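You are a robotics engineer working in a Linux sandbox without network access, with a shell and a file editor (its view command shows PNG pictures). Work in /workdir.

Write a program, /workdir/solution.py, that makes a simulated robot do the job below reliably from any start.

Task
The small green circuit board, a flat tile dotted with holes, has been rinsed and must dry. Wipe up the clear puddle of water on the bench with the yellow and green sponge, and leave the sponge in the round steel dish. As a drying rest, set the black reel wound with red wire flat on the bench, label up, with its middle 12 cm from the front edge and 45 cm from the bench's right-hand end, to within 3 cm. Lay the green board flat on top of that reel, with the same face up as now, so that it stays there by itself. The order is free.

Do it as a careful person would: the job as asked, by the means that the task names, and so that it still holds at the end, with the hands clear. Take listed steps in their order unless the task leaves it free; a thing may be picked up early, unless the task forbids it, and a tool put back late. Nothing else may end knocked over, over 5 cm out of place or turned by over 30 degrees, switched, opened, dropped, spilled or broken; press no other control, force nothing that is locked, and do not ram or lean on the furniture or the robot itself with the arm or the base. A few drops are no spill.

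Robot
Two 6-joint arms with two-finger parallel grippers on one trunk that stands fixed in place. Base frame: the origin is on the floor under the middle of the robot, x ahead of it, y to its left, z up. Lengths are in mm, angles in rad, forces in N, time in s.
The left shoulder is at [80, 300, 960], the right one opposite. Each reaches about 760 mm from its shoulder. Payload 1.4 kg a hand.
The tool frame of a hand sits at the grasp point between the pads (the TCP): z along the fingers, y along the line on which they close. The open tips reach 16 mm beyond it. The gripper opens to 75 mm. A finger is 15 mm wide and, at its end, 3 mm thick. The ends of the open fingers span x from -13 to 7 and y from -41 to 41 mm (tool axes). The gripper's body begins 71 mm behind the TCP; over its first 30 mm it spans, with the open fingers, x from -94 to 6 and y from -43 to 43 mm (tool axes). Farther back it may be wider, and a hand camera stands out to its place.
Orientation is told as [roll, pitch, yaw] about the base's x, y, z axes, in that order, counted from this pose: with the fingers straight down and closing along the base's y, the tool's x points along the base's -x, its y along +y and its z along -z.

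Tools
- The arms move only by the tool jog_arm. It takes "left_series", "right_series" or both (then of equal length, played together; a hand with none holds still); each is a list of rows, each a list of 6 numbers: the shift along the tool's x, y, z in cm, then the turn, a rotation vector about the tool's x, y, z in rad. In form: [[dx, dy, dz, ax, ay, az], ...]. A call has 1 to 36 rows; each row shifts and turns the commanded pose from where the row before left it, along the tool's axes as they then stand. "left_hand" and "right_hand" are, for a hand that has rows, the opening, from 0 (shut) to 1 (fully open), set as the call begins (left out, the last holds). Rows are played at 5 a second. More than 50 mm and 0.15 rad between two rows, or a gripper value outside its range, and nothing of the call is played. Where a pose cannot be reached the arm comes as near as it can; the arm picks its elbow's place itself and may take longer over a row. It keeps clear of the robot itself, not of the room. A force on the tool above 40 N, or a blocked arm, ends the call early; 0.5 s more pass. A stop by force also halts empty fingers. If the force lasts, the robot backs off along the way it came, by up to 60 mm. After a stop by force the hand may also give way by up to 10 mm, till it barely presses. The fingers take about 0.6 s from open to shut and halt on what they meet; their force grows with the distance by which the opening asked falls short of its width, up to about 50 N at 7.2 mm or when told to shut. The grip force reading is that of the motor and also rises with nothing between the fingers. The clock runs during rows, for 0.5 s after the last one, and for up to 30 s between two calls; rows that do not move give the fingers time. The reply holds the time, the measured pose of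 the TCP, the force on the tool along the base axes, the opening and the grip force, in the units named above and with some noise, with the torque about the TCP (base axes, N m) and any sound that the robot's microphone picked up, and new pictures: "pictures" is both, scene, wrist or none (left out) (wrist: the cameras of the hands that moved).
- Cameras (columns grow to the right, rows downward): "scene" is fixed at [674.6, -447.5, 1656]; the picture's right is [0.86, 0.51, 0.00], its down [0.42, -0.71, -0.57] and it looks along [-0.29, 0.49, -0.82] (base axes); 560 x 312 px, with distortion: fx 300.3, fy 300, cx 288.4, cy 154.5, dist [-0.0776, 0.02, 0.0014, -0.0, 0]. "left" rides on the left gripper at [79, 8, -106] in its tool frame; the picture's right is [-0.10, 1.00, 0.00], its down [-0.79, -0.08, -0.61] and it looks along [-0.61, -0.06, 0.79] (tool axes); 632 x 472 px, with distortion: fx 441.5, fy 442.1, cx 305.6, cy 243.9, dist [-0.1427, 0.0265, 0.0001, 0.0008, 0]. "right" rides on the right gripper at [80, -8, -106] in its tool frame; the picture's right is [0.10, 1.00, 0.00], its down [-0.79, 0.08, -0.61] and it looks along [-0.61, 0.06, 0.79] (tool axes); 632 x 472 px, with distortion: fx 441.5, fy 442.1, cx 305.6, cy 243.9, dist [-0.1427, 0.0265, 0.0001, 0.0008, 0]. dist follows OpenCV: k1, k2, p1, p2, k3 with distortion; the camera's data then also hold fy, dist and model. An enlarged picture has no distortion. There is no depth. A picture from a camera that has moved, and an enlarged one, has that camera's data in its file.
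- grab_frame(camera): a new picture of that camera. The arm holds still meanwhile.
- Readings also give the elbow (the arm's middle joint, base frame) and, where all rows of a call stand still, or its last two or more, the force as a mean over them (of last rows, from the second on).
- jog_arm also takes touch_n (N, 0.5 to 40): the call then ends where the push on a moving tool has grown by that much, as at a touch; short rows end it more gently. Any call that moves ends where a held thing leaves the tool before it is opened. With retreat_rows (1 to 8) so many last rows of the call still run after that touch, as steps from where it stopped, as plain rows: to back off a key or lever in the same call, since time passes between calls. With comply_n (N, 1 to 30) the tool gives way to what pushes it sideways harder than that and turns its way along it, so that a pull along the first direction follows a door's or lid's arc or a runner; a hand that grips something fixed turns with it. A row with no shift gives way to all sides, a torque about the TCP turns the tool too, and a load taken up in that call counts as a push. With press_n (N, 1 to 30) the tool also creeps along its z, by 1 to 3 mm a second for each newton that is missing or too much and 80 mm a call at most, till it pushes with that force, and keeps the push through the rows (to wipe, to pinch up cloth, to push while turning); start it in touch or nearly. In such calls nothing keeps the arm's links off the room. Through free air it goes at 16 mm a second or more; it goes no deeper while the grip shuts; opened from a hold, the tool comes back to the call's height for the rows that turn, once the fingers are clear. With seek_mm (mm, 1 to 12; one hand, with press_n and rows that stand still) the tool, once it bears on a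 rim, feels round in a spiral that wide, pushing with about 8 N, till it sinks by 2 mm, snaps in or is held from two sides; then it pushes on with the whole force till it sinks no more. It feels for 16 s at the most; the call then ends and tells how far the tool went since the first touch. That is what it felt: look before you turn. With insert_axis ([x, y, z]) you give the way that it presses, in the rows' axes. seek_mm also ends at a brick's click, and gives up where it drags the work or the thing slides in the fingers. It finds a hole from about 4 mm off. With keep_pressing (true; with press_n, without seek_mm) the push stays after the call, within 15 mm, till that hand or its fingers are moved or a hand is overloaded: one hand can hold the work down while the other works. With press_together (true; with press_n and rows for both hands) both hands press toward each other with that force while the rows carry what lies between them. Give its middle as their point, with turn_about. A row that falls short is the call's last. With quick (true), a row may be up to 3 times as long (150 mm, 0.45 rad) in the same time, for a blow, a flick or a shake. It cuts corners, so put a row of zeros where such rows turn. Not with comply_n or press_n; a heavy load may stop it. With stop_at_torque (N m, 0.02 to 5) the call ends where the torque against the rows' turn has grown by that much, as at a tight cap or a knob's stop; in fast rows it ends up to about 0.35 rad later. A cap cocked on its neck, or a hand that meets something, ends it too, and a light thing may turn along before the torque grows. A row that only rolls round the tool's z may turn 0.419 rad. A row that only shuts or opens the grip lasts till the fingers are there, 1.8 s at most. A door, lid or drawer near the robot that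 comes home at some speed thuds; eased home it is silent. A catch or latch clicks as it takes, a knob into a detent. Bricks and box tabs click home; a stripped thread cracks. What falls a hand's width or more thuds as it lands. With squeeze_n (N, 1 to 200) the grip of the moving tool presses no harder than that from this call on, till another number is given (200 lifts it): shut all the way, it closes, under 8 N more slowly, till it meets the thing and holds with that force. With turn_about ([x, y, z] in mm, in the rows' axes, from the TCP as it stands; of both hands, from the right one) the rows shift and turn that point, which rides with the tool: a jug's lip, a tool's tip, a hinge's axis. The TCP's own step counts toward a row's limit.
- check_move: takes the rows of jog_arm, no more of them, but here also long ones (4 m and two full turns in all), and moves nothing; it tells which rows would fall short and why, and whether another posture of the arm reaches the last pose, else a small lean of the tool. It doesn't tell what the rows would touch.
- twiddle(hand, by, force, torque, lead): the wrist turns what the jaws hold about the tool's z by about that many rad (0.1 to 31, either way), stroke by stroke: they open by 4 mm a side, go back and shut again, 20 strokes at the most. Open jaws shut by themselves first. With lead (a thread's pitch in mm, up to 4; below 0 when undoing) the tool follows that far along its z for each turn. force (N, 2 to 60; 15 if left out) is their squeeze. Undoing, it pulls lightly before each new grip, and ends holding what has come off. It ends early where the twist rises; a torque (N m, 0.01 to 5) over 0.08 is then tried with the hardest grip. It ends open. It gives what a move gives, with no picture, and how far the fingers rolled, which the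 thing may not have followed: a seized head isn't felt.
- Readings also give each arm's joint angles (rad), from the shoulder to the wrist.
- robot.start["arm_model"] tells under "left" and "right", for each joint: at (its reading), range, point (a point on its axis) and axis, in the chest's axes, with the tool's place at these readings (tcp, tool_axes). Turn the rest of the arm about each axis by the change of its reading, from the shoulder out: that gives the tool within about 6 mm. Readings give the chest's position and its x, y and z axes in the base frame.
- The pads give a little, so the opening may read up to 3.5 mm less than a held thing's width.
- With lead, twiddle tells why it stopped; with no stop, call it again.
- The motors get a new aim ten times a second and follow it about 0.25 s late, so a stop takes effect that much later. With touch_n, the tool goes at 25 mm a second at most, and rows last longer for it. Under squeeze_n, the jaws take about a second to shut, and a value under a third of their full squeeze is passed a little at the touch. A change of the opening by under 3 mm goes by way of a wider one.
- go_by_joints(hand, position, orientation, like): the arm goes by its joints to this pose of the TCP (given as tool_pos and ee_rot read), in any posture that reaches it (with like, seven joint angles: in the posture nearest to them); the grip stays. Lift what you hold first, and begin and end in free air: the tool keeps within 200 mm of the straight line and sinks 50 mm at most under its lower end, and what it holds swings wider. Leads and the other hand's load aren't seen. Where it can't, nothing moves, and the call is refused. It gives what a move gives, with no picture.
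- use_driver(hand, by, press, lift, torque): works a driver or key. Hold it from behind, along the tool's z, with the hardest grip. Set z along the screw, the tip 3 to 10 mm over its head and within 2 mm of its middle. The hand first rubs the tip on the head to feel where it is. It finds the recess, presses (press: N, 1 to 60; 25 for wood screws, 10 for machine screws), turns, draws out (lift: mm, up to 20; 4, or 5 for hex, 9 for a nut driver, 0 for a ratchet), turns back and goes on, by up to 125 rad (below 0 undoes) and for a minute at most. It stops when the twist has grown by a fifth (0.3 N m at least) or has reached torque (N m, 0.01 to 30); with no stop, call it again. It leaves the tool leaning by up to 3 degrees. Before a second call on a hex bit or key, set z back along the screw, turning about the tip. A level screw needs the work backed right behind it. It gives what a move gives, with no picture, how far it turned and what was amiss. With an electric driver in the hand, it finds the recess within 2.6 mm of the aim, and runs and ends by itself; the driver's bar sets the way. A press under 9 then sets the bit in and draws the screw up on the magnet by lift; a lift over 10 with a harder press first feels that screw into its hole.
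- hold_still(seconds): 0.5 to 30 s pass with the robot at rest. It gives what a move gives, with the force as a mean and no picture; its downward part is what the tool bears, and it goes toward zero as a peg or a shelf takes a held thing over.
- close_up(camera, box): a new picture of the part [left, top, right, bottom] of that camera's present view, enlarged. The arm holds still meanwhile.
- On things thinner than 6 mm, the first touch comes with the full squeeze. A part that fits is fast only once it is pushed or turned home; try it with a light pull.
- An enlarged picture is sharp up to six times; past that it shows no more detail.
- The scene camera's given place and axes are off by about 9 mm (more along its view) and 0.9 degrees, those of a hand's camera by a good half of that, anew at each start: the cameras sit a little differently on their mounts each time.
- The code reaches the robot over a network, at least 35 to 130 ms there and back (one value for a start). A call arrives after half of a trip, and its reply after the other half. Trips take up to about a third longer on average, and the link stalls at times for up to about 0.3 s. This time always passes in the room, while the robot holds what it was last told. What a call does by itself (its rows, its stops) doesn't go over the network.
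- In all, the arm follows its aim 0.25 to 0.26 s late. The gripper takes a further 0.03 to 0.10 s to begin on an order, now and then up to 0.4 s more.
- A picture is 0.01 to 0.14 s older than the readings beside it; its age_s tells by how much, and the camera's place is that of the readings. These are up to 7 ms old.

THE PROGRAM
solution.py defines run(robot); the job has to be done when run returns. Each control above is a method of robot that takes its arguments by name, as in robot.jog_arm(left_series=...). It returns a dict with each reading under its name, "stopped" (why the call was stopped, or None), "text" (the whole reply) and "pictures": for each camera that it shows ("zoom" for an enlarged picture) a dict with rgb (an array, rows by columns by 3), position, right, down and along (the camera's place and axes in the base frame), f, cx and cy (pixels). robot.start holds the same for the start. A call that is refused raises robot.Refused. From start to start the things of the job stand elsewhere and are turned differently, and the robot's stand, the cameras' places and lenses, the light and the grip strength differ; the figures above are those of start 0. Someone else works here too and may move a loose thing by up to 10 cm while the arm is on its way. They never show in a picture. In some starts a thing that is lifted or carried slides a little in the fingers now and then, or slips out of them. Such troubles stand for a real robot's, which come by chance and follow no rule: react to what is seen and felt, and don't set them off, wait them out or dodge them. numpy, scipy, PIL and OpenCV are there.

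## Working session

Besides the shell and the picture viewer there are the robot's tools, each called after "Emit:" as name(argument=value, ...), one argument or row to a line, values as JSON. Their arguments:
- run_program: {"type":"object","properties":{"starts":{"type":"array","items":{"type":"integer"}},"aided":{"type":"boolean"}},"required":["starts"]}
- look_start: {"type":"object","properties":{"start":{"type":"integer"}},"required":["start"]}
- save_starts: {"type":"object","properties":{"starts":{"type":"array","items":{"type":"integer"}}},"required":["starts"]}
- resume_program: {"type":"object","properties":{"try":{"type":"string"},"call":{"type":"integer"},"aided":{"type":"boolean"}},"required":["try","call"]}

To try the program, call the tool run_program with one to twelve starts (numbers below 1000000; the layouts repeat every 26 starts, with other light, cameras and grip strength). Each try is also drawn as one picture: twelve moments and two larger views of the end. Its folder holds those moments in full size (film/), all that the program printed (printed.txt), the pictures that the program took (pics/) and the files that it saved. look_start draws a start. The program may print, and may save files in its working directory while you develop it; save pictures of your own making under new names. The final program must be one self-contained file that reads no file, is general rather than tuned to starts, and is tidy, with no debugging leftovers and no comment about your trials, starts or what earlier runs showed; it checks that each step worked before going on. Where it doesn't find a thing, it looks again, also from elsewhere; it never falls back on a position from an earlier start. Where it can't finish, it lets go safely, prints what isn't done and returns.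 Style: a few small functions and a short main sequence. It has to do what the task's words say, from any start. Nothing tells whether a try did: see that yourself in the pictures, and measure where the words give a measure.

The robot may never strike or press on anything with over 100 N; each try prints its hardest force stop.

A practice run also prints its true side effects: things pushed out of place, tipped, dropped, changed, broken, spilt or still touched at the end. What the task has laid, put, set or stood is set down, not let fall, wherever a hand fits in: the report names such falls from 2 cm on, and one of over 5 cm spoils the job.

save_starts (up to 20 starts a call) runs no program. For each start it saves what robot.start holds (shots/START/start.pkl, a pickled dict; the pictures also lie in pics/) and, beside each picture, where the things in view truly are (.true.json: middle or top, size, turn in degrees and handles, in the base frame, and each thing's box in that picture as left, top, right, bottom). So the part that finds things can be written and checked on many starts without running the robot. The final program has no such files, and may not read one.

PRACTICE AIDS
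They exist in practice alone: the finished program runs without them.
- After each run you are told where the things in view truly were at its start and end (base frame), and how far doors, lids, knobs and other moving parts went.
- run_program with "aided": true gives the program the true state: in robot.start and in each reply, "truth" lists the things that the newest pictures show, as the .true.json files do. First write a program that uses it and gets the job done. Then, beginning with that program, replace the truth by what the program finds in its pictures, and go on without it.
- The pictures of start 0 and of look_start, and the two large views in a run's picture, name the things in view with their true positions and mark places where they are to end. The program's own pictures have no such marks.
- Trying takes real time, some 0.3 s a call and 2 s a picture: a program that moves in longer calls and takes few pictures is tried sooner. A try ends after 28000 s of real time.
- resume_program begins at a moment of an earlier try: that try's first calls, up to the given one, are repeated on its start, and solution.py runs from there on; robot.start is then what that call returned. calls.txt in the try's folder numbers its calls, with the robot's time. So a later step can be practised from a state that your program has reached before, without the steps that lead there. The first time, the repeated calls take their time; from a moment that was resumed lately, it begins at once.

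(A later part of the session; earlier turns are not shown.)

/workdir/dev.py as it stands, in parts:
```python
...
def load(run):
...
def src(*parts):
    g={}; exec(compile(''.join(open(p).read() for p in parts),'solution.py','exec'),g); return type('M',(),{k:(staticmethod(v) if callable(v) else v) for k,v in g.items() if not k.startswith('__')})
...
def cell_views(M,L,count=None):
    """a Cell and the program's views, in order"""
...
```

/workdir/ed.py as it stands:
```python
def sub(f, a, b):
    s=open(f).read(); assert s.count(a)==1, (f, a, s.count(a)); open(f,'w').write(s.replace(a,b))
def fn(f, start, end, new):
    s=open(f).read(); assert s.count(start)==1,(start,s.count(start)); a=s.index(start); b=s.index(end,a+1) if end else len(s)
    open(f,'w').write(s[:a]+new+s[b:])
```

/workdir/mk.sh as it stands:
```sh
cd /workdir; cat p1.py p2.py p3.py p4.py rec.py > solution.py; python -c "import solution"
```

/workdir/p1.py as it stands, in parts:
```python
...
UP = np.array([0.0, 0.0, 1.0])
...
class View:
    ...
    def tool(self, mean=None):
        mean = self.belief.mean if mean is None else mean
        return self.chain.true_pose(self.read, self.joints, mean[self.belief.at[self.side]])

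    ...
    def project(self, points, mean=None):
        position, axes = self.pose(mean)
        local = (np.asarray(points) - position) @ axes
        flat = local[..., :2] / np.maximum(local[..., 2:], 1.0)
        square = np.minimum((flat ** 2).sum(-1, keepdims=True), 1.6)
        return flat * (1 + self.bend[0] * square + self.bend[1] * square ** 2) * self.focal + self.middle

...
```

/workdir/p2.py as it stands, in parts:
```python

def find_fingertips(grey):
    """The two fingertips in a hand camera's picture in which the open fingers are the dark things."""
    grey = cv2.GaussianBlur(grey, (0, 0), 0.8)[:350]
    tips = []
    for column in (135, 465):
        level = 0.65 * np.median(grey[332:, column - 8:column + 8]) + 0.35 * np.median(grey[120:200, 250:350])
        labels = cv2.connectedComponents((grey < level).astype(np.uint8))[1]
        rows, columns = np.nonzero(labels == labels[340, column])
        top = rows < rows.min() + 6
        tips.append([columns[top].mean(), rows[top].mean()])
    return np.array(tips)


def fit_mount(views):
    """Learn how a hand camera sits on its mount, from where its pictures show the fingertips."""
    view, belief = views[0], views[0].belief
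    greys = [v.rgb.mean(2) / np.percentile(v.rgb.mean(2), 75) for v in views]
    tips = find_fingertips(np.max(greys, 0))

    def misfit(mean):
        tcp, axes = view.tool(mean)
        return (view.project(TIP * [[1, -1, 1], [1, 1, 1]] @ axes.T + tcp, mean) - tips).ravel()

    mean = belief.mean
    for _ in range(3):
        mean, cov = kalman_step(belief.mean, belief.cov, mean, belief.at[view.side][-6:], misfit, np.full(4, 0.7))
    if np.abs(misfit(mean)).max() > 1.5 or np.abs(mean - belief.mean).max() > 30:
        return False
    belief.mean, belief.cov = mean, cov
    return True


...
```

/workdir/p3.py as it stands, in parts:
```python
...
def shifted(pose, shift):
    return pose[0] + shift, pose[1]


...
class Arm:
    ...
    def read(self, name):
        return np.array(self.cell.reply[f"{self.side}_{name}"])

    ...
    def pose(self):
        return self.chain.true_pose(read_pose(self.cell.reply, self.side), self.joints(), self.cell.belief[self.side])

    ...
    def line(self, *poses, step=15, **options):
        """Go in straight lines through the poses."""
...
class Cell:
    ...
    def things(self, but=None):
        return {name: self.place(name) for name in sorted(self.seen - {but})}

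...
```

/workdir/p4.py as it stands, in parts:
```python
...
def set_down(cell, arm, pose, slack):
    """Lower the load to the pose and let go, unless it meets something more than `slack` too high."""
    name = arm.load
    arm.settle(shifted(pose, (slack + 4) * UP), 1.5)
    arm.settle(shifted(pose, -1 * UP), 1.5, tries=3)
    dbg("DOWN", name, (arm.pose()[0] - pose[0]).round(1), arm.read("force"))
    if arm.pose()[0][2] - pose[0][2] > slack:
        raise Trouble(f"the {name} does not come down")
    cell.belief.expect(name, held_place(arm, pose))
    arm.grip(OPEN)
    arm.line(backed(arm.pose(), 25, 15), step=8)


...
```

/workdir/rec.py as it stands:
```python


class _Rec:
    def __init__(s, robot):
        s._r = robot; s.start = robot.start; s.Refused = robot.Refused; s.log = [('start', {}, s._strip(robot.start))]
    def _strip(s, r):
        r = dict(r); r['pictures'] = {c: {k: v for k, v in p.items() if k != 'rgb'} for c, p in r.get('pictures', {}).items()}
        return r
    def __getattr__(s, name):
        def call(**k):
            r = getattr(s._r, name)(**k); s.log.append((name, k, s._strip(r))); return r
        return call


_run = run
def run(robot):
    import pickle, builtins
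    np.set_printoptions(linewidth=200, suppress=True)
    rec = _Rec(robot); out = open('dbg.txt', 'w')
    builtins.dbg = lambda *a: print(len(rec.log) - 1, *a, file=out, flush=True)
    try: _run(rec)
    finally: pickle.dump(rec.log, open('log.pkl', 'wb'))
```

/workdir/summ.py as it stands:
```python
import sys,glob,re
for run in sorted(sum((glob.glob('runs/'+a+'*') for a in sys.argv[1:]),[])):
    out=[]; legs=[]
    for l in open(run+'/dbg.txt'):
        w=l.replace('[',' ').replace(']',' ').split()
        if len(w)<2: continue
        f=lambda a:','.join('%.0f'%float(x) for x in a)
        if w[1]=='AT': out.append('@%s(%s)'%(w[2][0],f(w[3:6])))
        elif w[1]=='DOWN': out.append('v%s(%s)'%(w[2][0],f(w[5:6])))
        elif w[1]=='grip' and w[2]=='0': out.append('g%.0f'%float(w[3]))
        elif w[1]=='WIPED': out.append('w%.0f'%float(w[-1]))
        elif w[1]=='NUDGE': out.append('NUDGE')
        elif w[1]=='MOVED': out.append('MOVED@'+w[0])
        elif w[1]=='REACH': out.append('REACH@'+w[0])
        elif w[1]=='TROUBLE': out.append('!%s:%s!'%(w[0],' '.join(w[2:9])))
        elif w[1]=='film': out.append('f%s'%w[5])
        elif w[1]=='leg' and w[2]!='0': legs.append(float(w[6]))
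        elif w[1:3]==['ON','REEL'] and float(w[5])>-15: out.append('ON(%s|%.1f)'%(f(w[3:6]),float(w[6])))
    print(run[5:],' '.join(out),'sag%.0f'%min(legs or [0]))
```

```bash
cd /workdir && cp p2.py /tmp/p2_old.py && python - <<'E'
from ed import *
fn('p2.py','def find_fingertips','def fit_mount','''def find_fingertips(grey):
    """The two fingertips in a hand camera's picture in which the open fingers are the dark things."""
    grey = cv2.GaussianBlur(grey, (0, 0), 0.8)[:350]
    across = gaussian_filter1d(grey[-18:].mean(0), 10)
    tips = []
    for first, last in ((60, 260), (360, 560)):
        column = first + across[first:last].argmin()
        level = 0.62 * across[column] + 0.38 * np.median(grey[120:200, 250:350])
        labels = cv2.connectedComponents((grey < level).astype(np.uint8))[1]
        rows, columns = np.nonzero(labels == labels[-9, column])
        top = rows < rows.min() + 6
        tips.append([columns[top].mean(), rows[top].mean()])
    return np.array(tips)


''')
sub('p4.py','''    dbg("DOWN", name, (arm.pose()[0] - pose[0]).round(1), arm.read("force"))
    if arm.pose()[0][2] - pose[0][2] > slack:
''','''    dbg("DOWN", name, (arm.pose()[0] - pose[0]).round(1), arm.read("force"))
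    high = arm.pose()[0][2] - pose[0][2]
    if high > 4:
        arm.line(shifted(arm.pose(), 2 * high * UP))  # takes back the push of the last two tries
    if high > slack:
''')
E
cat > t13.py <<'E'
from dev import *
A=src('p1.py','/tmp/p2_old.py'); B=src('p1.py','p2.py','p3.py','p4.py')
G=pickle.load(open('greys.pkl','rb'))
D=np.array([(B.find_fingertips(g)-A.find_fingertips(g)).ravel() for g in G.values()])
for k,d in zip(G,D):
    if abs(d).max()>0.4: print(k,d.round(2))
print(np.median(D,0).round(2))
for run in sorted(glob.glob('runs/01[0-4]*')):
    L=load(run[5:]); cell,V=cell_views(B,L,8); o=[]
    for side in ('left','right'):
        vs=[v for v in V if v.side==side][:4]
        if len(vs)<4: continue
        ok=B.fit_mount(vs); v=vs[0]; tcp,axes=v.tool()
        tips=B.find_fingertips(np.max([v.rgb.mean(2)/np.percentile(v.rgb.mean(2),75) for v in vs],0))
        o.append((ok,abs(v.project(B.TIP*[[1,-1,1],[1,1,1]]@axes.T+tcp)-tips).max().round(2),abs(cell.belief[side]).max().round(1)))
    print(run[5:],*[f'{a:d} {b} {c}' for a,b,c in o],end=' | ')
E
python t13.py
```

```text
('start0', 'left') [0.   0.   0.21 0.6 ]
('start60', 'left') [-0.03  0.05 -0.08 -0.68]
('start61', 'right') [ 0.    0.   -0.21 -0.79]
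('start62', 'left') [ 0.14 -0.64  0.04 -0.04]
('start66', 'right') [ 0.34 -0.68  0.    0.  ]
('start68', 'left') [-0.24  0.79  0.06 -0.03]
('start100', 'left') [-0.06  0.02 -0.01 -0.6 ]
('start72', 'left') [ 0.04  0.05 -0.15 -0.67]
('start75', 'left') [-0.11  0.02 -0.21 -0.67]
('start109', 'right') [ 0.16 -0.64  0.04 -0.04]
('start114', 'left') [  0.     0.   445.24 124.49]
[ 0.    0.    0.   -0.02]
010_start52 1 0.03 3.4 1 0.14 3.8 | 010_start54 1 0.18 6.2 1 0.14 9.3 | 010_start59 1 0.23 4.1 1 0.25 7.4 | 010_start74 1 0.23 3.5 1 0.19 9.2 | 011_start53 1 0.12 10.4 1 0.06 2.4 | 011_start55 1 0.05 3.4 1 0.3 2.9 | 011_start56 1 0.05 4.4 1 0.04 4.7 | 011_start57 1 0.14 5.0 1 0.06 5.2 | 011_start58 1 0.32 6.8 1 0.06 4.3 | 011_start60 1 0.43 6.0 1 0.08 8.8 | 011_start61 1 0.05 6.0 1 0.06 11.3 | 011_start62 1 0.02 4.4 1 0.05 5.8 | 011_start63 1 0.16 5.2 1 0.21 5.2 | 011_start64 1 0.07 2.0 1 0.04 6.1 | 011_start65 1 0.18 5.7 1 0.01 1.8 | 012_start53 1 0.1 10.5 1 0.07 2.3 | 012_start60 1 0.39 6.1 1 0.06 8.8 | 012_start64 1 0.09 1.9 1 0.04 6.5 | 012_start65 1 0.18 5.8 1 0.01 2.1 | 012_start66 1 0.18 4.0 1 0.39 4.2 | 012_start67 1 0.09 5.4 1 0.45 3.8 | 012_start68 1 0.12 3.5 1 0.1 2.4 | 012_start69 1 0.08 3.8 1 0.22 8.7 | 013_start100 1 0.18 3.0 1 0.09 3.3 | 013_start70 1 0.25 6.8 1 0.09 11.6 | 013_start71 1 0.03 4.0 1 0.05 2.3 | 013_start72 1 0.22 10.2 1 0.03 0.6 | 013_start73 1 0.03 4.4 1 0.28 3.1 | 013_start75 1 0.15 10.2 1 0.03 3.3 | 013_start76 1 0.09 4.4 1 0.13 8.6 | 013_start77 1 0.08 9.9 1 0.28 3.3 | 013_start80 1 0.04 7.2 1 0.24 8.6 | 014_start104 1 0.08 5.3 1 0.1 3.8 | 014_start105 1 0.07 6.5 1 0.06 3.2 | 014_start107 1 0.31 4.0 1 0.28 6.0 | 014_start108 1 0.22 8.6 1 0.09 2.2 | 014_start109 1 0.15 6.5 1 0.04 2.5 | 014_start110 1 0.07 5.8 1 0.06 3.5 | 014_start111 1 0.1 7.0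 1 0.18 7.1 | 014_start113 1 0.35 12.9 1 0.15 5.8 | 014_start114 1 0.16 14.4 | 014_start115 1 0.2 3.6 1 0.36 10.0 | 
```

```bash
cd /workdir && sh mk.sh
```

```text
(no output)
```

Emit:
run_program(
  starts=[114,116,117,118,119,120,121,122,123,124],
)

```text
start 114: the program ran to its end; ended at 246 s after 159 calls; force stops 0; side effects: none; picture: runs/015_start114/film.png
truly, at the start (base frame, mm): sponge middle [398.0, -81.0, 876.0]; steel parts dish middle [468.0, -251.0, 881.0], turned 140.0 degrees; red wire reel middle [480.0, 210.0, 875.0], turned -90.0 degrees; lab bench top top [450.0, 350.0, 860.0], turned -90.0 degrees; green practice board middle [520.0, 90.0, 864.0], turned -90.0 degrees; rechargeable aa cell middle [600.0, 200.0, 867.0], turned 8.0 degrees; rechargeable aa cell middle [615.0, 235.0, 867.0], turned -18.0 degrees; cell tester middle [630.0, 330.0, 880.0], turned -90.0 degrees; 680 ohm resistor strip middle [600.0, 430.0, 861.0], turned -73.0 degrees; rechargeable aa cell middle [595.0, 145.0, 867.0], turned 40.0 degrees; cross screwdriver middle [600.0, 0.0, 875.0], turned -85.0 degrees; pliers middle [613.0, 578.0, 868.0], turned -80.0 degrees
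truly, at the end (base frame, mm): sponge middle [472.0, -250.0, 890.0]; steel parts dish middle [468.0, -251.0, 881.0], turned 140.0 degrees; red wire reel middle [420.0, 28.0, 875.0], turned -115.0 degrees; lab bench top top [450.0, 350.0, 860.0], turned -90.0 degrees; green practice board middle [423.0, 25.0, 887.0], turned -126.0 degrees; 680 ohm resistor strip middle [600.0, 430.0, 861.0], turned -73.0 degrees; rechargeable aa cell middle [600.0, 200.0, 867.0], turned 8.0 degrees; rechargeable aa cell middle [615.0, 235.0, 867.0], turned -18.0 degrees; cell tester middle [630.0, 330.0, 880.0], turned -90.0 degrees; rechargeable aa cell middle [595.0, 145.0, 867.0], turned 40.0 degrees; rechargeable aa cell middle [650.0, 160.0, 867.0], turned -65.0 degrees; pliers middle [613.0, 578.0, 868.0], turned -80.0 degrees
truly, parts that move: tester spring contact slides from 0 (shut) to 5 (open) mm: -0 at the start, -0 to -0 on the way, -0 at the end; cell test button slides from 0 (shut) to 2 (open) mm: -0 at the start, -0 to -0 on the way, -0 at the end; scale power button slides from 0 (shut) to 2 (open) mm: -0 at the start, -0 to -0 on the way, -0 at the end; scale tare button slides from 0 (shut) to 2 (open) mm: -0 at the start, -0 to -0 on the way, -0 at the end

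start 116: the program ran to its end; ended at 425 s after 271 calls; force stops 0; side effects: none; picture: runs/015_start116/film.png
truly, at the start (base frame, mm): sponge middle [518.0, -84.0, 876.0]; steel parts dish middle [406.0, -290.0, 881.0], turned -84.0 degrees; red wire reel middle [530.0, 160.0, 875.0], turned -90.0 degrees; lab bench top top [500.0, 300.0, 860.0], turned -90.0 degrees; green practice board middle [570.0, 40.0, 864.0], turned -90.0 degrees; tester spring contact middle [655.0, 295.0, 894.0], slid to -0.0 (shut 0.0, open 5.0); 680 ohm resistor strip middle [650.0, 380.0, 861.0], turned -73.0 degrees; cell tester middle [680.0, 280.0, 880.0], turned -90.0 degrees; cell test button middle [680.0, 258.0, 891.0], slid to -0.0 (shut 0.0, open 2.0); rechargeable aa cell middle [665.0, 185.0, 867.0], turned -18.0 degrees; rechargeable aa cell middle [650.0, 150.0, 867.0], turned 8.0 degrees; cross screwdriver middle [650.0, -50.0, 875.0], turned -85.0 degrees; rechargeable aa cell middle [645.0, 95.0, 867.0], turned 40.0 degrees; marker pen middle [715.0, -50.0, 869.0], turned -76.0 degrees; safety goggles middle [830.0, -150.0, 897.0], turned -90.0 degrees; insulating tape middle [730.0, 390.0, 869.0], turned -90.0 degrees
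truly, at the end (base frame, mm): sponge middle [406.0, -291.0, 890.0]; steel parts dish middle [406.0, -290.0, 881.0], turned -84.0 degrees; red wire reel middle [471.0, -21.0, 875.0], turned -112.0 degrees; green practice board middle [475.0, -22.0, 887.0], turned -128.0 degrees; tester spring contact middle [655.0, 295.0, 894.0], slid to -0.0 (shut 0.0, open 5.0); 680 ohm resistor strip middle [650.0, 380.0, 861.0], turned -73.0 degrees; cell test button middle [680.0, 258.0, 891.0], slid to -0.0 (shut 0.0, open 2.0); cell tester middle [680.0, 280.0, 880.0], turned -90.0 degrees; rechargeable aa cell middle [650.0, 150.0, 867.0], turned 8.0 degrees; rechargeable aa cell middle [665.0, 185.0, 867.0], turned -18.0 degrees
truly, parts that move: tester spring contact slides from 0 (shut) to 5 (open) mm: -0 at the start, -0 to -0 on the way, -0 at the end; cell test button slides from 0 (shut) to 2 (open) mm: -0 at the start, -0 to -0 on the way, -0 at the end; scale power button slides from 0 (shut) to 2 (open) mm: -0 at the start, -0 to -0 on the way, -0 at the end; scale tare button slides from 0 (shut) to 2 (open) mm: -0 at the start, -0 to -0 on the way, -0 at the end
Trouble: the reel is not to be seen

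start 117: the program ran to its end; ended at 247 s after 158 calls; force stops 0; side effects: none; picture: runs/015_start117/film.png
truly, at the start (base frame, mm): sponge middle [553.0, -37.0, 876.0]; steel parts dish middle [487.0, -239.0, 881.0], turned 87.0 degrees; red wire reel middle [530.0, 210.0, 875.0], turned -90.0 degrees; lab bench top top [500.0, 350.0, 860.0], turned -90.0 degrees; green practice board middle [570.0, 90.0, 864.0], turned -90.0 degrees; rechargeable aa cell middle [650.0, 200.0, 867.0], turned 8.0 degrees; rechargeable aa cell middle [665.0, 235.0, 867.0], turned -18.0 degrees; rechargeable aa cell middle [645.0, 145.0, 867.0], turned 40.0 degrees; rechargeable aa cell middle [700.0, 160.0, 867.0], turned -65.0 degrees; cross screwdriver middle [650.0, 0.0, 875.0], turned -85.0 degrees; pliers middle [663.0, 578.0, 868.0], turned -80.0 degrees; scale tare button middle [777.0, 110.0, 888.0], slid to -0.0 (shut 0.0, open 2.0); marker pen middle [715.0, 0.0, 869.0], turned -76.0 degrees
truly, at the end (base frame, mm): sponge middle [487.0, -241.0, 890.0]; steel parts dish middle [487.0, -239.0, 881.0], turned 87.0 degrees; red wire reel middle [472.0, 27.0, 875.0], turned -111.0 degrees; lab bench top top [500.0, 350.0, 860.0], turned -90.0 degrees; green practice board middle [473.0, 24.0, 887.0], turned -123.0 degrees; rechargeable aa cell middle [650.0, 200.0, 867.0], turned 8.0 degrees; rechargeable aa cell middle [665.0, 235.0, 867.0], turned -18.0 degrees; rechargeable aa cell middle [645.0, 145.0, 867.0], turned 40.0 degrees
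truly, parts that move: scale tare button slides from 0 (shut) to 2 (open) mm: -0 at the start, -0 to -0 on the way, -0 at the end; cell test button slides from 0 (shut) to 2 (open) mm: -0 at the start, -0 to -0 on the way, -0 at the end; scale power button slides from 0 (shut) to 2 (open) mm: -0 at the start, -0 to -0 on the way, -0 at the end; tester spring contact slides from 0 (shut) to 5 (open) mm: -0 at the start, -0 to -0 on the way, -0 at the end; charger spring contact slides from 0 (shut) to 5 (open) mm: -0 at the start, -0 to -0 on the way, -0 at the end

start 118: the program ran to its end; ended at 294 s after 186 calls; force stops 0; side effects: none; picture: runs/015_start118/film.png
truly, at the start (base frame, mm): sponge middle [560.0, -70.0, 876.0]; steel parts dish middle [460.0, -247.0, 881.0], turned -47.0 degrees; red wire reel middle [530.0, 210.0, 875.0], turned -90.0 degrees; green practice board middle [570.0, 90.0, 864.0], turned -90.0 degrees; rechargeable aa cell middle [650.0, 200.0, 867.0], turned 8.0 degrees; rechargeable aa cell middle [665.0, 235.0, 867.0], turned -18.0 degrees; rechargeable aa cell middle [645.0, 145.0, 867.0], turned 40.0 degrees; rechargeable aa cell middle [700.0, 160.0, 867.0], turned -65.0 degrees; cross screwdriver middle [650.0, 0.0, 875.0], turned -85.0 degrees; pliers middle [663.0, 578.0, 868.0], turned -80.0 degrees; scale power button middle [777.0, 170.0, 888.0], slid to -0.0 (shut 0.0, open 2.0); scale tare button middle [777.0, 110.0, 888.0], slid to -0.0 (shut 0.0, open 2.0); marker pen middle [715.0, 0.0, 869.0], turned -76.0 degrees
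truly, at the end (base frame, mm): sponge middle [464.0, -250.0, 890.0]; steel parts dish middle [460.0, -247.0, 881.0], turned -47.0 degrees; red wire reel middle [474.0, 27.0, 875.0], turned -108.0 degrees; green practice board middle [476.0, 25.0, 887.0], turned -123.0 degrees; rechargeable aa cell middle [650.0, 200.0, 867.0], turned 8.0 degrees; rechargeable aa cell middle [665.0, 235.0, 867.0], turned -18.0 degrees; rechargeable aa cell middle [645.0, 145.0, 867.0], turned 40.0 degrees
truly, parts that move: scale power button slides from 0 (shut) to 2 (open) mm: -0 at the start, -0 to -0 on the way, -0 at the end; scale tare button slides from 0 (shut) to 2 (open) mm: -0 at the start, -0 to -0 on the way, -0 at the end; tester spring contact slides from 0 (shut) to 5 (open) mm: -0 at the start, -0 to -0 on the way, -0 at the end; cell test button slides from 0 (shut) to 2 (open) mm: -0 at the start, -0 to -0 on the way, -0 at the end; charger spring contact slides from 0 (shut) to 5 (open) mm: -0 at the start, -0 to -0 on the way, -0 at the end

start 119: the program ran to its end; ended at 330 s after 223 calls; force stops 0; side effects: none; picture: runs/015_start119/film.png
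truly, at the start (base frame, mm): sponge middle [466.0, -5.0, 876.0]; steel parts dish middle [444.0, -181.0, 881.0], turned 94.0 degrees; red wire reel middle [530.0, 260.0, 875.0], turned -90.0 degrees; lab bench top top [500.0, 400.0, 860.0], turned -90.0 degrees; green practice board middle [570.0, 140.0, 864.0], turned -90.0 degrees; rechargeable aa cell middle [650.0, 250.0, 867.0], turned 8.0 degrees; rechargeable aa cell middle [665.0, 285.0, 867.0], turned -18.0 degrees; rechargeable aa cell middle [645.0, 195.0, 867.0], turned 40.0 degrees; cell tester middle [680.0, 380.0, 880.0], turned -90.0 degrees; 680 ohm resistor strip middle [650.0, 480.0, 861.0], turned -73.0 degrees; rechargeable aa cell middle [700.0, 210.0, 867.0], turned -65.0 degrees; cross screwdriver middle [650.0, 50.0, 875.0], turned -85.0 degrees; insulating tape middle [730.0, 490.0, 869.0], turned -90.0 degrees; scale power button middle [777.0, 220.0, 888.0], slid to -0.0 (shut 0.0, open 2.0); scale tare button middle [777.0, 160.0, 888.0], slid to -0.0 (shut 0.0, open 2.0); marker pen middle [715.0, 50.0, 869.0], turned -76.0 degrees
truly, at the end (base frame, mm): sponge middle [447.0, -181.0, 890.0]; steel parts dish middle [444.0, -181.0, 881.0], turned 94.0 degrees; red wire reel middle [472.0, 75.0, 875.0], turned -114.0 degrees; lab bench top top [500.0, 400.0, 860.0], turned -90.0 degrees; green practice board middle [477.0, 66.0, 886.0], turned -117.0 degrees; rechargeable aa cell middle [650.0, 250.0, 867.0], turned 8.0 degrees; rechargeable aa cell middle [645.0, 195.0, 867.0], turned 40.0 degrees; rechargeable aa cell middle [665.0, 285.0, 867.0], turned -18.0 degrees; cell tester middle [680.0, 380.0, 880.0], turned -90.0 degrees; 680 ohm resistor strip middle [650.0,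 480.0, 861.0], turned -73.0 degrees
truly, parts that move: scale power button slides from 0 (shut) to 2 (open) mm: -0 at the start, -0 to -0 on the way, -0 at the end; scale tare button slides from 0 (shut) to 2 (open) mm: -0 at the start, -0 to -0 on the way, -0 at the end; tester spring contact slides from 0 (shut) to 5 (open) mm: -0 at the start, -0 to -0 on the way, -0 at the end; cell test button slides from 0 (shut) to 2 (open) mm: -0 at the start, -0 to -0 on the way, -0 at the end
Trouble: stopped in row 5 (left hand): the held thing left the tool; the commanded pose is now the measured one
Trouble: the board lies where no hand can take it

start 120: the program ran to its end; ended at 287 s after 190 calls; force stops 0; side effects: none; picture: runs/015_start120/film.png
truly, at the start (base frame, mm): sponge middle [467.0, 19.0, 876.0]; steel parts dish middle [474.0, -187.0, 881.0], turned -150.0 degrees; red wire reel middle [530.0, 210.0, 875.0], turned -90.0 degrees; lab bench top top [500.0, 350.0, 860.0], turned -90.0 degrees; green practice board middle [570.0, 90.0, 864.0], turned -90.0 degrees; rechargeable aa cell middle [650.0, 200.0, 867.0], turned 8.0 degrees; rechargeable aa cell middle [665.0, 235.0, 867.0], turned -18.0 degrees; cell test button middle [680.0, 308.0, 891.0], slid to -0.0 (shut 0.0, open 2.0); cell tester middle [680.0, 330.0, 880.0], turned -90.0 degrees; 680 ohm resistor strip middle [650.0, 430.0, 861.0], turned -73.0 degrees; rechargeable aa cell middle [645.0, 145.0, 867.0], turned 40.0 degrees; rechargeable aa cell middle [700.0, 160.0, 867.0], turned -65.0 degrees; insulating tape middle [730.0, 440.0, 869.0], turned -90.0 degrees; cross screwdriver middle [650.0, 0.0, 875.0], turned -85.0 degrees; pliers middle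 [663.0, 578.0, 868.0], turned -80.0 degrees; scale power button middle [777.0, 170.0, 888.0], slid to -0.0 (shut 0.0, open 2.0)
truly, at the end (base frame, mm): sponge middle [477.0, -186.0, 890.0]; steel parts dish middle [474.0, -187.0, 881.0], turned -150.0 degrees; red wire reel middle [471.0, 33.0, 875.0], turned -109.0 degrees; lab bench top top [500.0, 350.0, 860.0], turned -90.0 degrees; green practice board middle [471.0, 30.0, 887.0], turned -123.0 degrees; 680 ohm resistor strip middle [650.0, 430.0, 861.0], turned -73.0 degrees; rechargeable aa cell middle [650.0, 200.0, 867.0], turned 8.0 degrees; cell test button middle [680.0, 308.0, 891.0], slid to -0.0 (shut 0.0, open 2.0); rechargeable aa cell middle [665.0, 235.0, 867.0], turned -18.0 degrees; cell tester middle [680.0, 330.0, 880.0], turned -90.0 degrees; rechargeable aa cell middle [645.0, 145.0, 867.0], turned 40.0 degrees
truly, parts that move: cell test button slides from 0 (shut) to 2 (open) mm: -0 at the start, -0 to -0 on the way, -0 at the end; scale power button slides from 0 (shut) to 2 (open) mm: -0 at the start, -0 to -0 on the way, -0 at the end; scale tare button slides from 0 (shut) to 2 (open) mm: -0 at the start, -0 to -0 on the way, -0 at the end; tester spring contact slides from 0 (shut) to 5 (open) mm: -0 at the start, -0 to -0 on the way, -0 at the end

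start 121: the program ran to its end; ended at 254 s after 171 calls; force stops 0; side effects: none; picture: runs/015_start121/film.png
truly, at the start (base frame, mm): sponge middle [489.0, -23.0, 876.0]; steel parts dish middle [390.0, -176.0, 881.0], turned 70.0 degrees; red wire reel middle [480.0, 210.0, 875.0], turned -90.0 degrees; green practice board middle [520.0, 90.0, 864.0], turned -90.0 degrees; rechargeable aa cell middle [600.0, 200.0, 867.0], turned 8.0 degrees; rechargeable aa cell middle [615.0, 235.0, 867.0], turned -18.0 degrees; cell tester middle [630.0, 330.0, 880.0], turned -90.0 degrees; 680 ohm resistor strip middle [600.0, 430.0, 861.0], turned -73.0 degrees; rechargeable aa cell middle [595.0, 145.0, 867.0], turned 40.0 degrees; rechargeable aa cell middle [650.0, 160.0, 867.0], turned -65.0 degrees; insulating tape middle [680.0, 440.0, 869.0], turned -90.0 degrees; cross screwdriver middle [600.0, 0.0, 875.0], turned -85.0 degrees; scale power button middle [727.0, 170.0, 888.0], slid to -0.0 (shut 0.0, open 2.0); pliers middle [613.0, 578.0, 868.0], turned -80.0 degrees; scale tare button middle [727.0, 110.0, 888.0], slid to -0.0 (shut 0.0, open 2.0); cell charger middle [790.0, 330.0, 881.0], turned -90.0 degrees
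truly, at the end (base frame, mm): sponge middle [391.0, -174.0, 890.0]; steel parts dish middle [390.0, -176.0, 881.0], turned 70.0 degrees; red wire reel middle [419.0, 34.0, 875.0], turned -127.0 degrees; lab bench top top [450.0, 350.0, 860.0], turned -90.0 degrees; green practice board middle [419.0, 34.0, 887.0], turned -126.0 degrees; 680 ohm resistor strip middle [600.0, 430.0, 861.0], turned -73.0 degrees; rechargeable aa cell middle [600.0, 200.0, 867.0], turned 8.0 degrees; cell tester middle [630.0, 330.0, 880.0], turned -90.0 degrees; rechargeable aa cell middle [615.0, 235.0, 867.0], turned -18.0 degrees; rechargeable aa cell middle [595.0, 145.0, 867.0], turned 40.0 degrees; rechargeable aa cell middle [650.0, 160.0, 867.0], turned -65.0 degrees; pliers middle [613.0, 578.0, 868.0], turned -80.0 degrees; insulating tape middle [680.0, 440.0, 869.0], turned -90.0 degrees
truly, parts that move: scale power button slides from 0 (shut) to 2 (open) mm: -0 at the start, -0 to -0 on the way, -0 at the end; scale tare button slides from 0 (shut) to 2 (open) mm: -0 at the start, -0 to -0 on the way, -0 at the end; tester spring contact slides from 0 (shut) to 5 (open) mm: -0 at the start, -0 to -0 on the way, -0 at the end; cell test button slides from 0 (shut) to 2 (open) mm: -0 at the start, -0 to -0 on the way, -0 at the end

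start 122: the program ran to its end; ended at 249 s after 162 calls; force stops 0; side effects: none; picture: runs/015_start122/film.png
truly, at the start (base frame, mm): sponge middle [529.0, -85.0, 876.0]; steel parts dish middle [517.0, -248.0, 881.0], turned 70.0 degrees; red wire reel middle [530.0, 160.0, 875.0], turned -90.0 degrees; lab bench top top [500.0, 300.0, 860.0], turned -90.0 degrees; green practice board middle [570.0, 40.0, 864.0], turned -90.0 degrees; 680 ohm resistor strip middle [650.0, 380.0, 861.0], turned -73.0 degrees; cell tester middle [680.0, 280.0, 880.0], turned -90.0 degrees; rechargeable aa cell middle [665.0, 185.0, 867.0], turned -18.0 degrees; rechargeable aa cell middle [650.0, 150.0, 867.0], turned 8.0 degrees; rechargeable aa cell middle [645.0, 95.0, 867.0], turned 40.0 degrees; pliers middle [663.0, 528.0, 868.0], turned -80.0 degrees; cross screwdriver middle [650.0, -50.0, 875.0], turned -85.0 degrees
truly, at the end (base frame, mm): sponge middle [516.0, -246.0, 890.0]; steel parts dish middle [517.0, -248.0, 881.0], turned 70.0 degrees; red wire reel middle [463.0, -18.0, 875.0], turned -114.0 degrees; lab bench top top [500.0, 300.0, 860.0], turned -90.0 degrees; green practice board middle [461.0, -21.0, 887.0], turned -129.0 degrees; 680 ohm resistor strip middle [650.0, 380.0, 861.0], turned -73.0 degrees; cell tester middle [680.0, 280.0, 880.0], turned -90.0 degrees; rechargeable aa cell middle [650.0, 150.0, 867.0], turned 8.0 degrees; rechargeable aa cell middle [665.0, 185.0, 867.0], turned -18.0 degrees
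truly, parts that move: cell test button slides from 0 (shut) to 2 (open) mm: -0 at the start, -0 to -0 on the way, -0 at the end; scale power button slides from 0 (shut) to 2 (open) mm: -0 at the start, -0 to -0 on the way, -0 at the end; scale tare button slides from 0 (shut) to 2 (open) mm: -0 at the start, -0 to -0 on the way, -0 at the end; tester spring contact slides from 0 (shut) to 5 (open) mm: -0 at the start, -0 to -0 on the way, -0 at the end; charger spring contact slides from 0 (shut) to 5 (open) mm: -0 at the start, -0 to -0 on the way, -0 at the end

start 123: the program ran to its end; ended at 300 s after 206 calls; force stops 0; side effects: none; picture: runs/015_start123/film.png
truly, at the start (base frame, mm): sponge middle [511.0, -51.0, 876.0]; steel parts dish middle [445.0, -221.0, 881.0], turned 86.0 degrees; red wire reel middle [530.0, 210.0, 875.0], turned -90.0 degrees; lab bench top top [500.0, 350.0, 860.0], turned -90.0 degrees; green practice board middle [570.0, 90.0, 864.0], turned -90.0 degrees; rechargeable aa cell middle [650.0, 200.0, 867.0], turned 8.0 degrees; rechargeable aa cell middle [645.0, 145.0, 867.0], turned 40.0 degrees; rechargeable aa cell middle [700.0, 160.0, 867.0], turned -65.0 degrees; cross screwdriver middle [650.0, 0.0, 875.0], turned -85.0 degrees; marker pen middle [715.0, 0.0, 869.0], turned -76.0 degrees
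truly, at the end (base frame, mm): sponge middle [444.0, -220.0, 890.0]; steel parts dish middle [445.0, -221.0, 881.0], turned 86.0 degrees; red wire reel middle [472.0, 28.0, 875.0], turned -108.0 degrees; lab bench top top [500.0, 350.0, 860.0], turned -90.0 degrees; green practice board middle [474.0, 25.0, 887.0], turned -123.0 degrees; rechargeable aa cell middle [650.0, 200.0, 867.0], turned 8.0 degrees; rechargeable aa cell middle [645.0, 145.0, 867.0], turned 40.0 degrees
truly, parts that move: cell test button slides from 0 (shut) to 2 (open) mm: -0 at the start, -0 to -0 on the way, -0 at the end; scale tare button slides from 0 (shut) to 2 (open) mm: -0 at the start, -0 to -0 on the way, -0 at the end; scale power button slides from 0 (shut) to 2 (open) mm: -0 at the start, -0 to -0 on the way, -0 at the end; tester spring contact slides from 0 (shut) to 5 (open) mm: -0 at the start, -0 to -0 on the way, -0 at the end; fume fan switch turns from -12 (shut) to 12 (open) degrees: -12 at the start, -12 to -12 on the way, -12 at the end

start 124: the program ran to its end; ended at 287 s after 189 calls; force stops 0; side effects: none; picture: runs/015_start124/film.png
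truly, at the start (base frame, mm): sponge middle [476.0, -59.0, 876.0]; steel parts dish middle [514.0, -257.0, 881.0], turned -65.0 degrees; red wire reel middle [530.0, 210.0, 875.0], turned -90.0 degrees; lab bench top top [500.0, 350.0, 860.0], turned -90.0 degrees; green practice board middle [570.0, 90.0, 864.0], turned -90.0 degrees; rechargeable aa cell middle [650.0, 200.0, 867.0], turned 8.0 degrees; rechargeable aa cell middle [645.0, 145.0, 867.0], turned 40.0 degrees; rechargeable aa cell middle [700.0, 160.0, 867.0], turned -65.0 degrees; cross screwdriver middle [650.0, 0.0, 875.0], turned -85.0 degrees; marker pen middle [715.0, 0.0, 869.0], turned -76.0 degrees
truly, at the end (base frame, mm): sponge middle [514.0, -256.0, 890.0]; steel parts dish middle [514.0, -257.0, 881.0], turned -65.0 degrees; red wire reel middle [468.0, 30.0, 875.0], turned -109.0 degrees; lab bench top top [500.0, 350.0, 860.0], turned -90.0 degrees; green practice board middle [470.0, 29.0, 887.0], turned -123.0 degrees; rechargeable aa cell middle [650.0, 200.0, 867.0], turned 8.0 degrees; rechargeable aa cell middle [645.0, 145.0, 867.0], turned 40.0 degrees
truly, parts that move: scale tare button slides from 0 (shut) to 2 (open) mm: -0 at the start, -0 to -0 on the way, -0 at the end; scale power button slides from 0 (shut) to 2 (open) mm: -0 at the start, -0 to -0 on the way, -0 at the end; tester spring contact slides from 0 (shut) to 5 (open) mm: -0 at the start, -0 to -0 on the way, -0 at the end; cell test button slides from 0 (shut) to 2 (open) mm: -0 at the start, -0 to -0 on the way, -0 at the end
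```

```bash
cd /workdir; python summ.py 015; grep -v -E "settle|leg " runs/015_start116/dbg.txt | awk '$1>=112' | cut -c1-135 | head -90
```

```text
015_start114 @s(-0,0,-0) g54 w42 w42 f-0. vs(-0) @r(1,0,1) g54 vr(2) @b(-0,-0,0) g69 vb(1) ON(1,-3,-2|5.5) sag-10
015_start116 @s(0,0,0) g49 w49 w46 f-0.002 vs(2) @r(1,0,1) g54 vr(3) @b(-1,-1,2) g69 vb(-1) !197:the reel is not to be seen! @b(0,-0,0) g69 vb(2) @b(-1,2,1) g69 vb(-0) ON(3,0,-1|5.4) sag-11
015_start117 @s(-0,-0,-3) g51 w44 w44 f-0.004 vs(1) @r(1,1,2) g53 vr(3) @b(-1,1,2) g69 vb(0) ON(1,-3,-2|5.8) sag-5
015_start118 NUDGE @s(1,-1,1) g51 w48 w48 f-0.004 vs(1) @r(1,-0,1) g54 vr(3) MOVED@145 @b(1,-0,1) g69 vb(-0) ON(1,-1,-2|5.4) sag-7
015_start119 @s(-0,-0,-0) g52 w49 w49 f0. vs(1) @r(0,0,1) g54 vr(3) @b(0,-1,1) g69 !150:stopped in row 5 (left hand): the! ON(37,31,-8|22.1) !160:the board lies where no hand can! ON(37,29,-7|21.7) MOVED@181 @b(-1,0,-1) g68 vb(2) ON(2,-7,-0|3.9) sag-9
015_start120 @s(0,0,-1) g52 w45 w45 f-0.007 vs(1) @r(0,0,2) g54 vr(8) @r(2,0,2) g54 vr(3) @b(0,0,1) g69 vb(0) ON(-0,-1,-1|5.8) sag-9
015_start121 @s(1,0,-2) g52 w44 w41 f-0.001 vs(-0) @r(1,1,2) g54 vr(4) @b(-1,1,1) g69 vb(0) ON(-1,1,-0|5.9) sag-9
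015_start122 @s(-1,-0,1) g53 w46 w43 f0.001 vs(1) @r(0,-0,2) g54 vr(6) @b(0,0,1) g69 vb(-0) ON(-2,-2,-2|6.3) sag-9
015_start123 @s(-0,1,-0) g52 w44 w44 f-0.008 vs(0) @r(-1,0,1) g54 vr(3) @r(-1,-0,2) g53 vr(3) @b(1,-0,3) @b(-0,-0,2) g69 vb(-1) ON(0,-3,-1|5.8) sag-11
015_start124 @s(-1,0,0) g52 w43 w43 f-0.002 vs(1) @r(-0,-0,1) g54 vr(2) @r(1,-0,1) g54 vr(1) @b(-0,-1,-1) g69 vb(-1) ON(2,-2,-3|5.6) sag-11
112 DOWN reel [ 1.8 -1.4  3. ] [-2.   1.7  0.2]
113 grip 75.0 74.6 0.1
118 sponge right share 1.00 strain 0.0 vis 90 rms 0.09 [ 410.077 -298.396  869.159    0.026   -0.022   -0.004   -0.   ]
118 spot sponge [ 410.16 -298.45  869.06    0.02   -0.02   -0.      0.  ]
118 dish right [ 408.75 -297.5   902.  ] 0.85
118 IN DISH [ 1.40537274 -0.95397501  9.06286761]
121 reel left share 1.00 strain 0.4 vis 90 rms 0.10 [476.762 -28.044 860.046  -0.667   0.      0.      0.004]
121 spot reel [476.76 -28.04 860.05  -0.67   0.     0.     0.  ]
121 REEL OFF [ 5.99059706 -4.53045308  0.04608072 -0.66711738]
123 board left share 1.00 strain 12.9 vis 90 rms 0.09 [574.402  43.203 860.261   1.579  -0.001  -0.003   0.003]
123 spot board [574.23  41.55 860.26   1.57  -0.    -0.     0.  ]
123 ON REEL [101.3405898   64.83510359 -23.73788164] 0.18260992838581094
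123 PLAN board left 0 40
125 board left share 0.45 strain 1.8 vis 71 rms 0.34 [702.046 183.516 859.889   1.292   0.001   0.     -0.001]
125 board left share 1.00 strain 6.1 vis 86 rms 0.06 [575.248 -23.764 860.076   1.579  -0.     -0.003   0.   ]
125 spot board [575.25 -23.76 860.08   1.58  -0.    -0.     0.  ]
125 PLAN board right 0 35
129 board right share 1.00 strain 1.2 vis 90 rms 0.07 [578.825 -30.282 860.104   1.575  -0.      0.001   0.001]
129 spot board [576.37 -26.19 860.12   1.58   0.     0.     0.  ]
132 board right share 1.00 strain 0.2 vis 90 rms 0.02 [576.752 -28.351 860.003   1.579  -0.     -0.001   0.   ]
132 spot board [576.56 -28.15 860.04   1.58   0.    -0.    -0.  ]
140 AT board [-1.45607309 -1.35230008  1.69123773] [-4.5 -2.1 -1.1]
141 grip 0 69.2 12.7
147 board right share 1.00 strain 0.3 vis 79 rms 0.07 [474.809 -23.959 901.374   2.156  -0.001  -0.002  -0.   ]
147 spot board [474.81 -23.96 901.37   2.16  -0.    -0.    -0.  ]
147 reel right share 1.00 strain 0.1 vis 43 rms 0.07 [473.18  -18.467 860.041  -0.667   0.      0.      0.002]
147 spot reel [471.97 -21.36 860.06  -0.67   0.     0.    -0.  ]
152 DOWN board [ 0.7  0.2 -0.6] [-1.2  0.7  0.7]
153 grip 75.0 75.0 0.1
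157 sponge right share 1.00 strain 0.0 vis 90 rms 0.09 [ 407.618 -295.637  867.289    0.025   -0.014    0.003   -0.001]
157 spot sponge [ 407.91 -295.67  867.04    0.03   -0.01    0.      0.  ]
157 dish right [ 402.5  -293.75  902.  ] 0.83
157 IN DISH [ 5.41197126 -1.91717213  7.03940699]
160 board left share 1.00 strain 2.1 vis 90 rms 0.09 [469.581 -19.224 882.959   2.151  -0.075   0.101  -0.   ]
160 spot board [469.58 -19.22 882.96   2.15  -0.07   0.1   -0.  ]
160 spot reel None
162 reel left share 0.63 strain 1.0 vis 90 rms 0.09 [473.724 -20.022 859.927  -0.667  -0.      0.     -0.006]
162 reel left share 0.62 strain 1.1 vis 90 rms 0.10 [473.59  -19.82  859.921  -0.     -0.      0.     -0.007]
162 spot reel None
164 reel left share 0.64 strain 0.5 vis 90 rms 0.08 [472.173 -19.742 859.947  -0.667  -0.     -0.     -0.006]
164 reel left share 0.63 strain 0.7 vis 90 rms 0.12 [472.707 -19.918 859.95   -0.      0.      0.     -0.006]
164 spot reel None
167 reel right share 0.67 strain 5.1 vis 90 rms 0.12 [472.635 -19.455 859.877  -0.667  -0.001   0.001  -0.011]
167 reel right share 0.42 strain 0.2 vis 66 rms 0.58 [743.829 -91.865 860.016  -0.     -0.      0.      0.001]
167 reel right share 0.66 strain 5.0 vis 90 rms 0.18 [472.584 -19.564 859.878   0.     -0.001   0.001  -0.011]
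167 spot reel None
169 reel right share 0.70 strain 4.0 vis 90 rms 0.13 [475.298 -19.229 859.919  -0.667  -0.      0.001  -0.009]
169 reel right share 0.51 strain 0.2 vis 61 rms 0.74 [741.39  -92.761 860.024  -0.      0.      0.001   0.002]
169 reel right share 0.68 strain 3.8 vis 90 rms 0.14 [474.923 -19.155 859.926  -0.     -0.001   0.001  -0.008]
169 reel right share 0.39 strain 24.8 vis 75 rms 0.60 [665.91    4.975 860.166   0.      0.001  -0.001   0.019]
169 spot reel None
172 reel left share 0.63 strain 7.3 vis 90 rms 0.33 [456.568  -2.551 860.064  -0.667  -0.001  -0.001   0.008]
172 reel left share 0.63 strain 7.0 vis 90 rms 0.32 [456.272  -3.057 860.061   0.     -0.001  -0.001   0.007]
172 spot reel None
174 reel left share 0.64 strain 0.7 vis 84 rms 0.08 [470.232 -21.805 859.946  -0.667  -0.     -0.     -0.006]
174 reel left share 0.24 strain 0.2 vis 90 rms 1.33 [747.742 -99.085 859.99    0.     -0.     -0.     -0.001]
174 reel left share 0.62 strain 0.9 vis 90 rms 0.01 [470.736 -22.17  859.943  -0.     -0.      0.     -0.006]
174 spot reel None
176 reel left share 0.63 strain 0.4 vis 90 rms 0.07 [471.585 -22.781 859.956  -0.667  -0.     -0.     -0.004]
176 reel left share 0.62 strain 0.9 vis 90 rms 0.10 [472.115 -23.695 859.947   0.      0.      0.     -0.005]
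176 spot reel None
179 reel right share 0.69 strain 5.5 vis 90 rms 0.15 [473.434 -17.322 859.928  -0.667  -0.      0.001  -0.009]
179 reel right share 0.69 strain 5.6 vis 90 rms 0.16 [473.174 -17.417 859.934   0.     -0.      0.001  -0.008]
179 spot reel None
181 reel right share 0.64 strain 4.6 vis 90 rms 0.13 [473.478 -18.05  859.916  -0.667  -0.      0.001  -0.009]
181 reel right share 0.34 strain 0.4 vis 90 rms 0.64 [743.936 -91.893 859.996  -0.      0.      0.     -0.001]
181 reel right share 0.63 strain 4.6 vis 90 rms 0.14 [473.571 -18.531 859.913   0.     -0.      0.001  -0.01 ]
181 reel right share 0.27 strain 34.4 vis 90 rms 0.52 [654.237 -18.664 860.194  -0.      0.001  -0.001   0.022]
181 spot reel None
183 reel right share 0.64 strain 3.7 vis 90 rms 0.12 [474.083 -19.132 859.898  -0.667  -0.      0.     -0.011]
183 reel right share 0.36 strain 0.5 vis 81 rms 0.51 [746.315 -90.974 859.993  -0.     -0.      0.     -0.001]
183 reel right share 0.62 strain 3.6 vis 90 rms 0.10 [474.084 -19.013 859.911   0.     -0.      0.     -0.009]
183 spot reel None
186 reel left share 0.96 strain 0.4 vis 25 rms 0.14 [467.935 -21.13  859.983  -0.667   0.     -0.     -0.002]
186 reel left share 0.69 strain 0.3 vis 32 rms 0.95 [734.972 -91.264 860.01    0.     -0.     -0.      0.001]
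186 reel left share 0.52 strain 7.3 vis 42 rms 0.59 [480.373 -21.539 859.908   0.      0.      0.001  -0.01 ]
186 reel left share 0.53 strain 3.9 vis 62 rms 0.66 [748.919 275.063 859.949  -0.     -0.      0.     -0.006]
186 spot reel None
188 reel left share 0.33 strain 0.6 vis 72 rms 0.76 [475.612 -19.428 860.023  -0.667  -0.      0.      0.002]
188 reel left share 0.20 strain 0.2 vis 90 rms 0.66 [724.091  -2.417 860.01   -0.     -0.      0.      0.001]
188 reel left share 0.40 strain 0.4 vis 43 rms 0.69 [ 740.043 -115.956  859.994   -0.      -0.       0.      -0.001]
188 reel left share 0.34 strain 0.9 vis 90 rms 0.58 [721.188 266.406 860.038  -0.     -0.      0.      0.004]
188 reel left share 0.35 strain 0.3 vis 63 rms 0.33 [471.823 -19.458 859.969   0.     -0.      0.     -0.003]
188 spot reel None
190 reel left share 0.47 strain 0.4 vis 59 rms 0.55 [476.256 -31.257 859.995  -0.667   0.     -0.     -0.   ]
190 reel left share 0.22 strain 7.3 vis 90 rms 0.77 [782.212 -94.969 859.955   0.     -0.001   0.001  -0.004]
190 spot reel None
193 reel right share 0.22 strain 9.8 vis 90 rms 0.64 [674.09  -12.301 860.071   0.      0.001  -0.      0.008]
193 spot reel None
195 reel right share 0.53 strain 3.7 vis 70 rms 0.23 [472.317 -16.24  859.951  -0.667  -0.001   0.     -0.005]
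```

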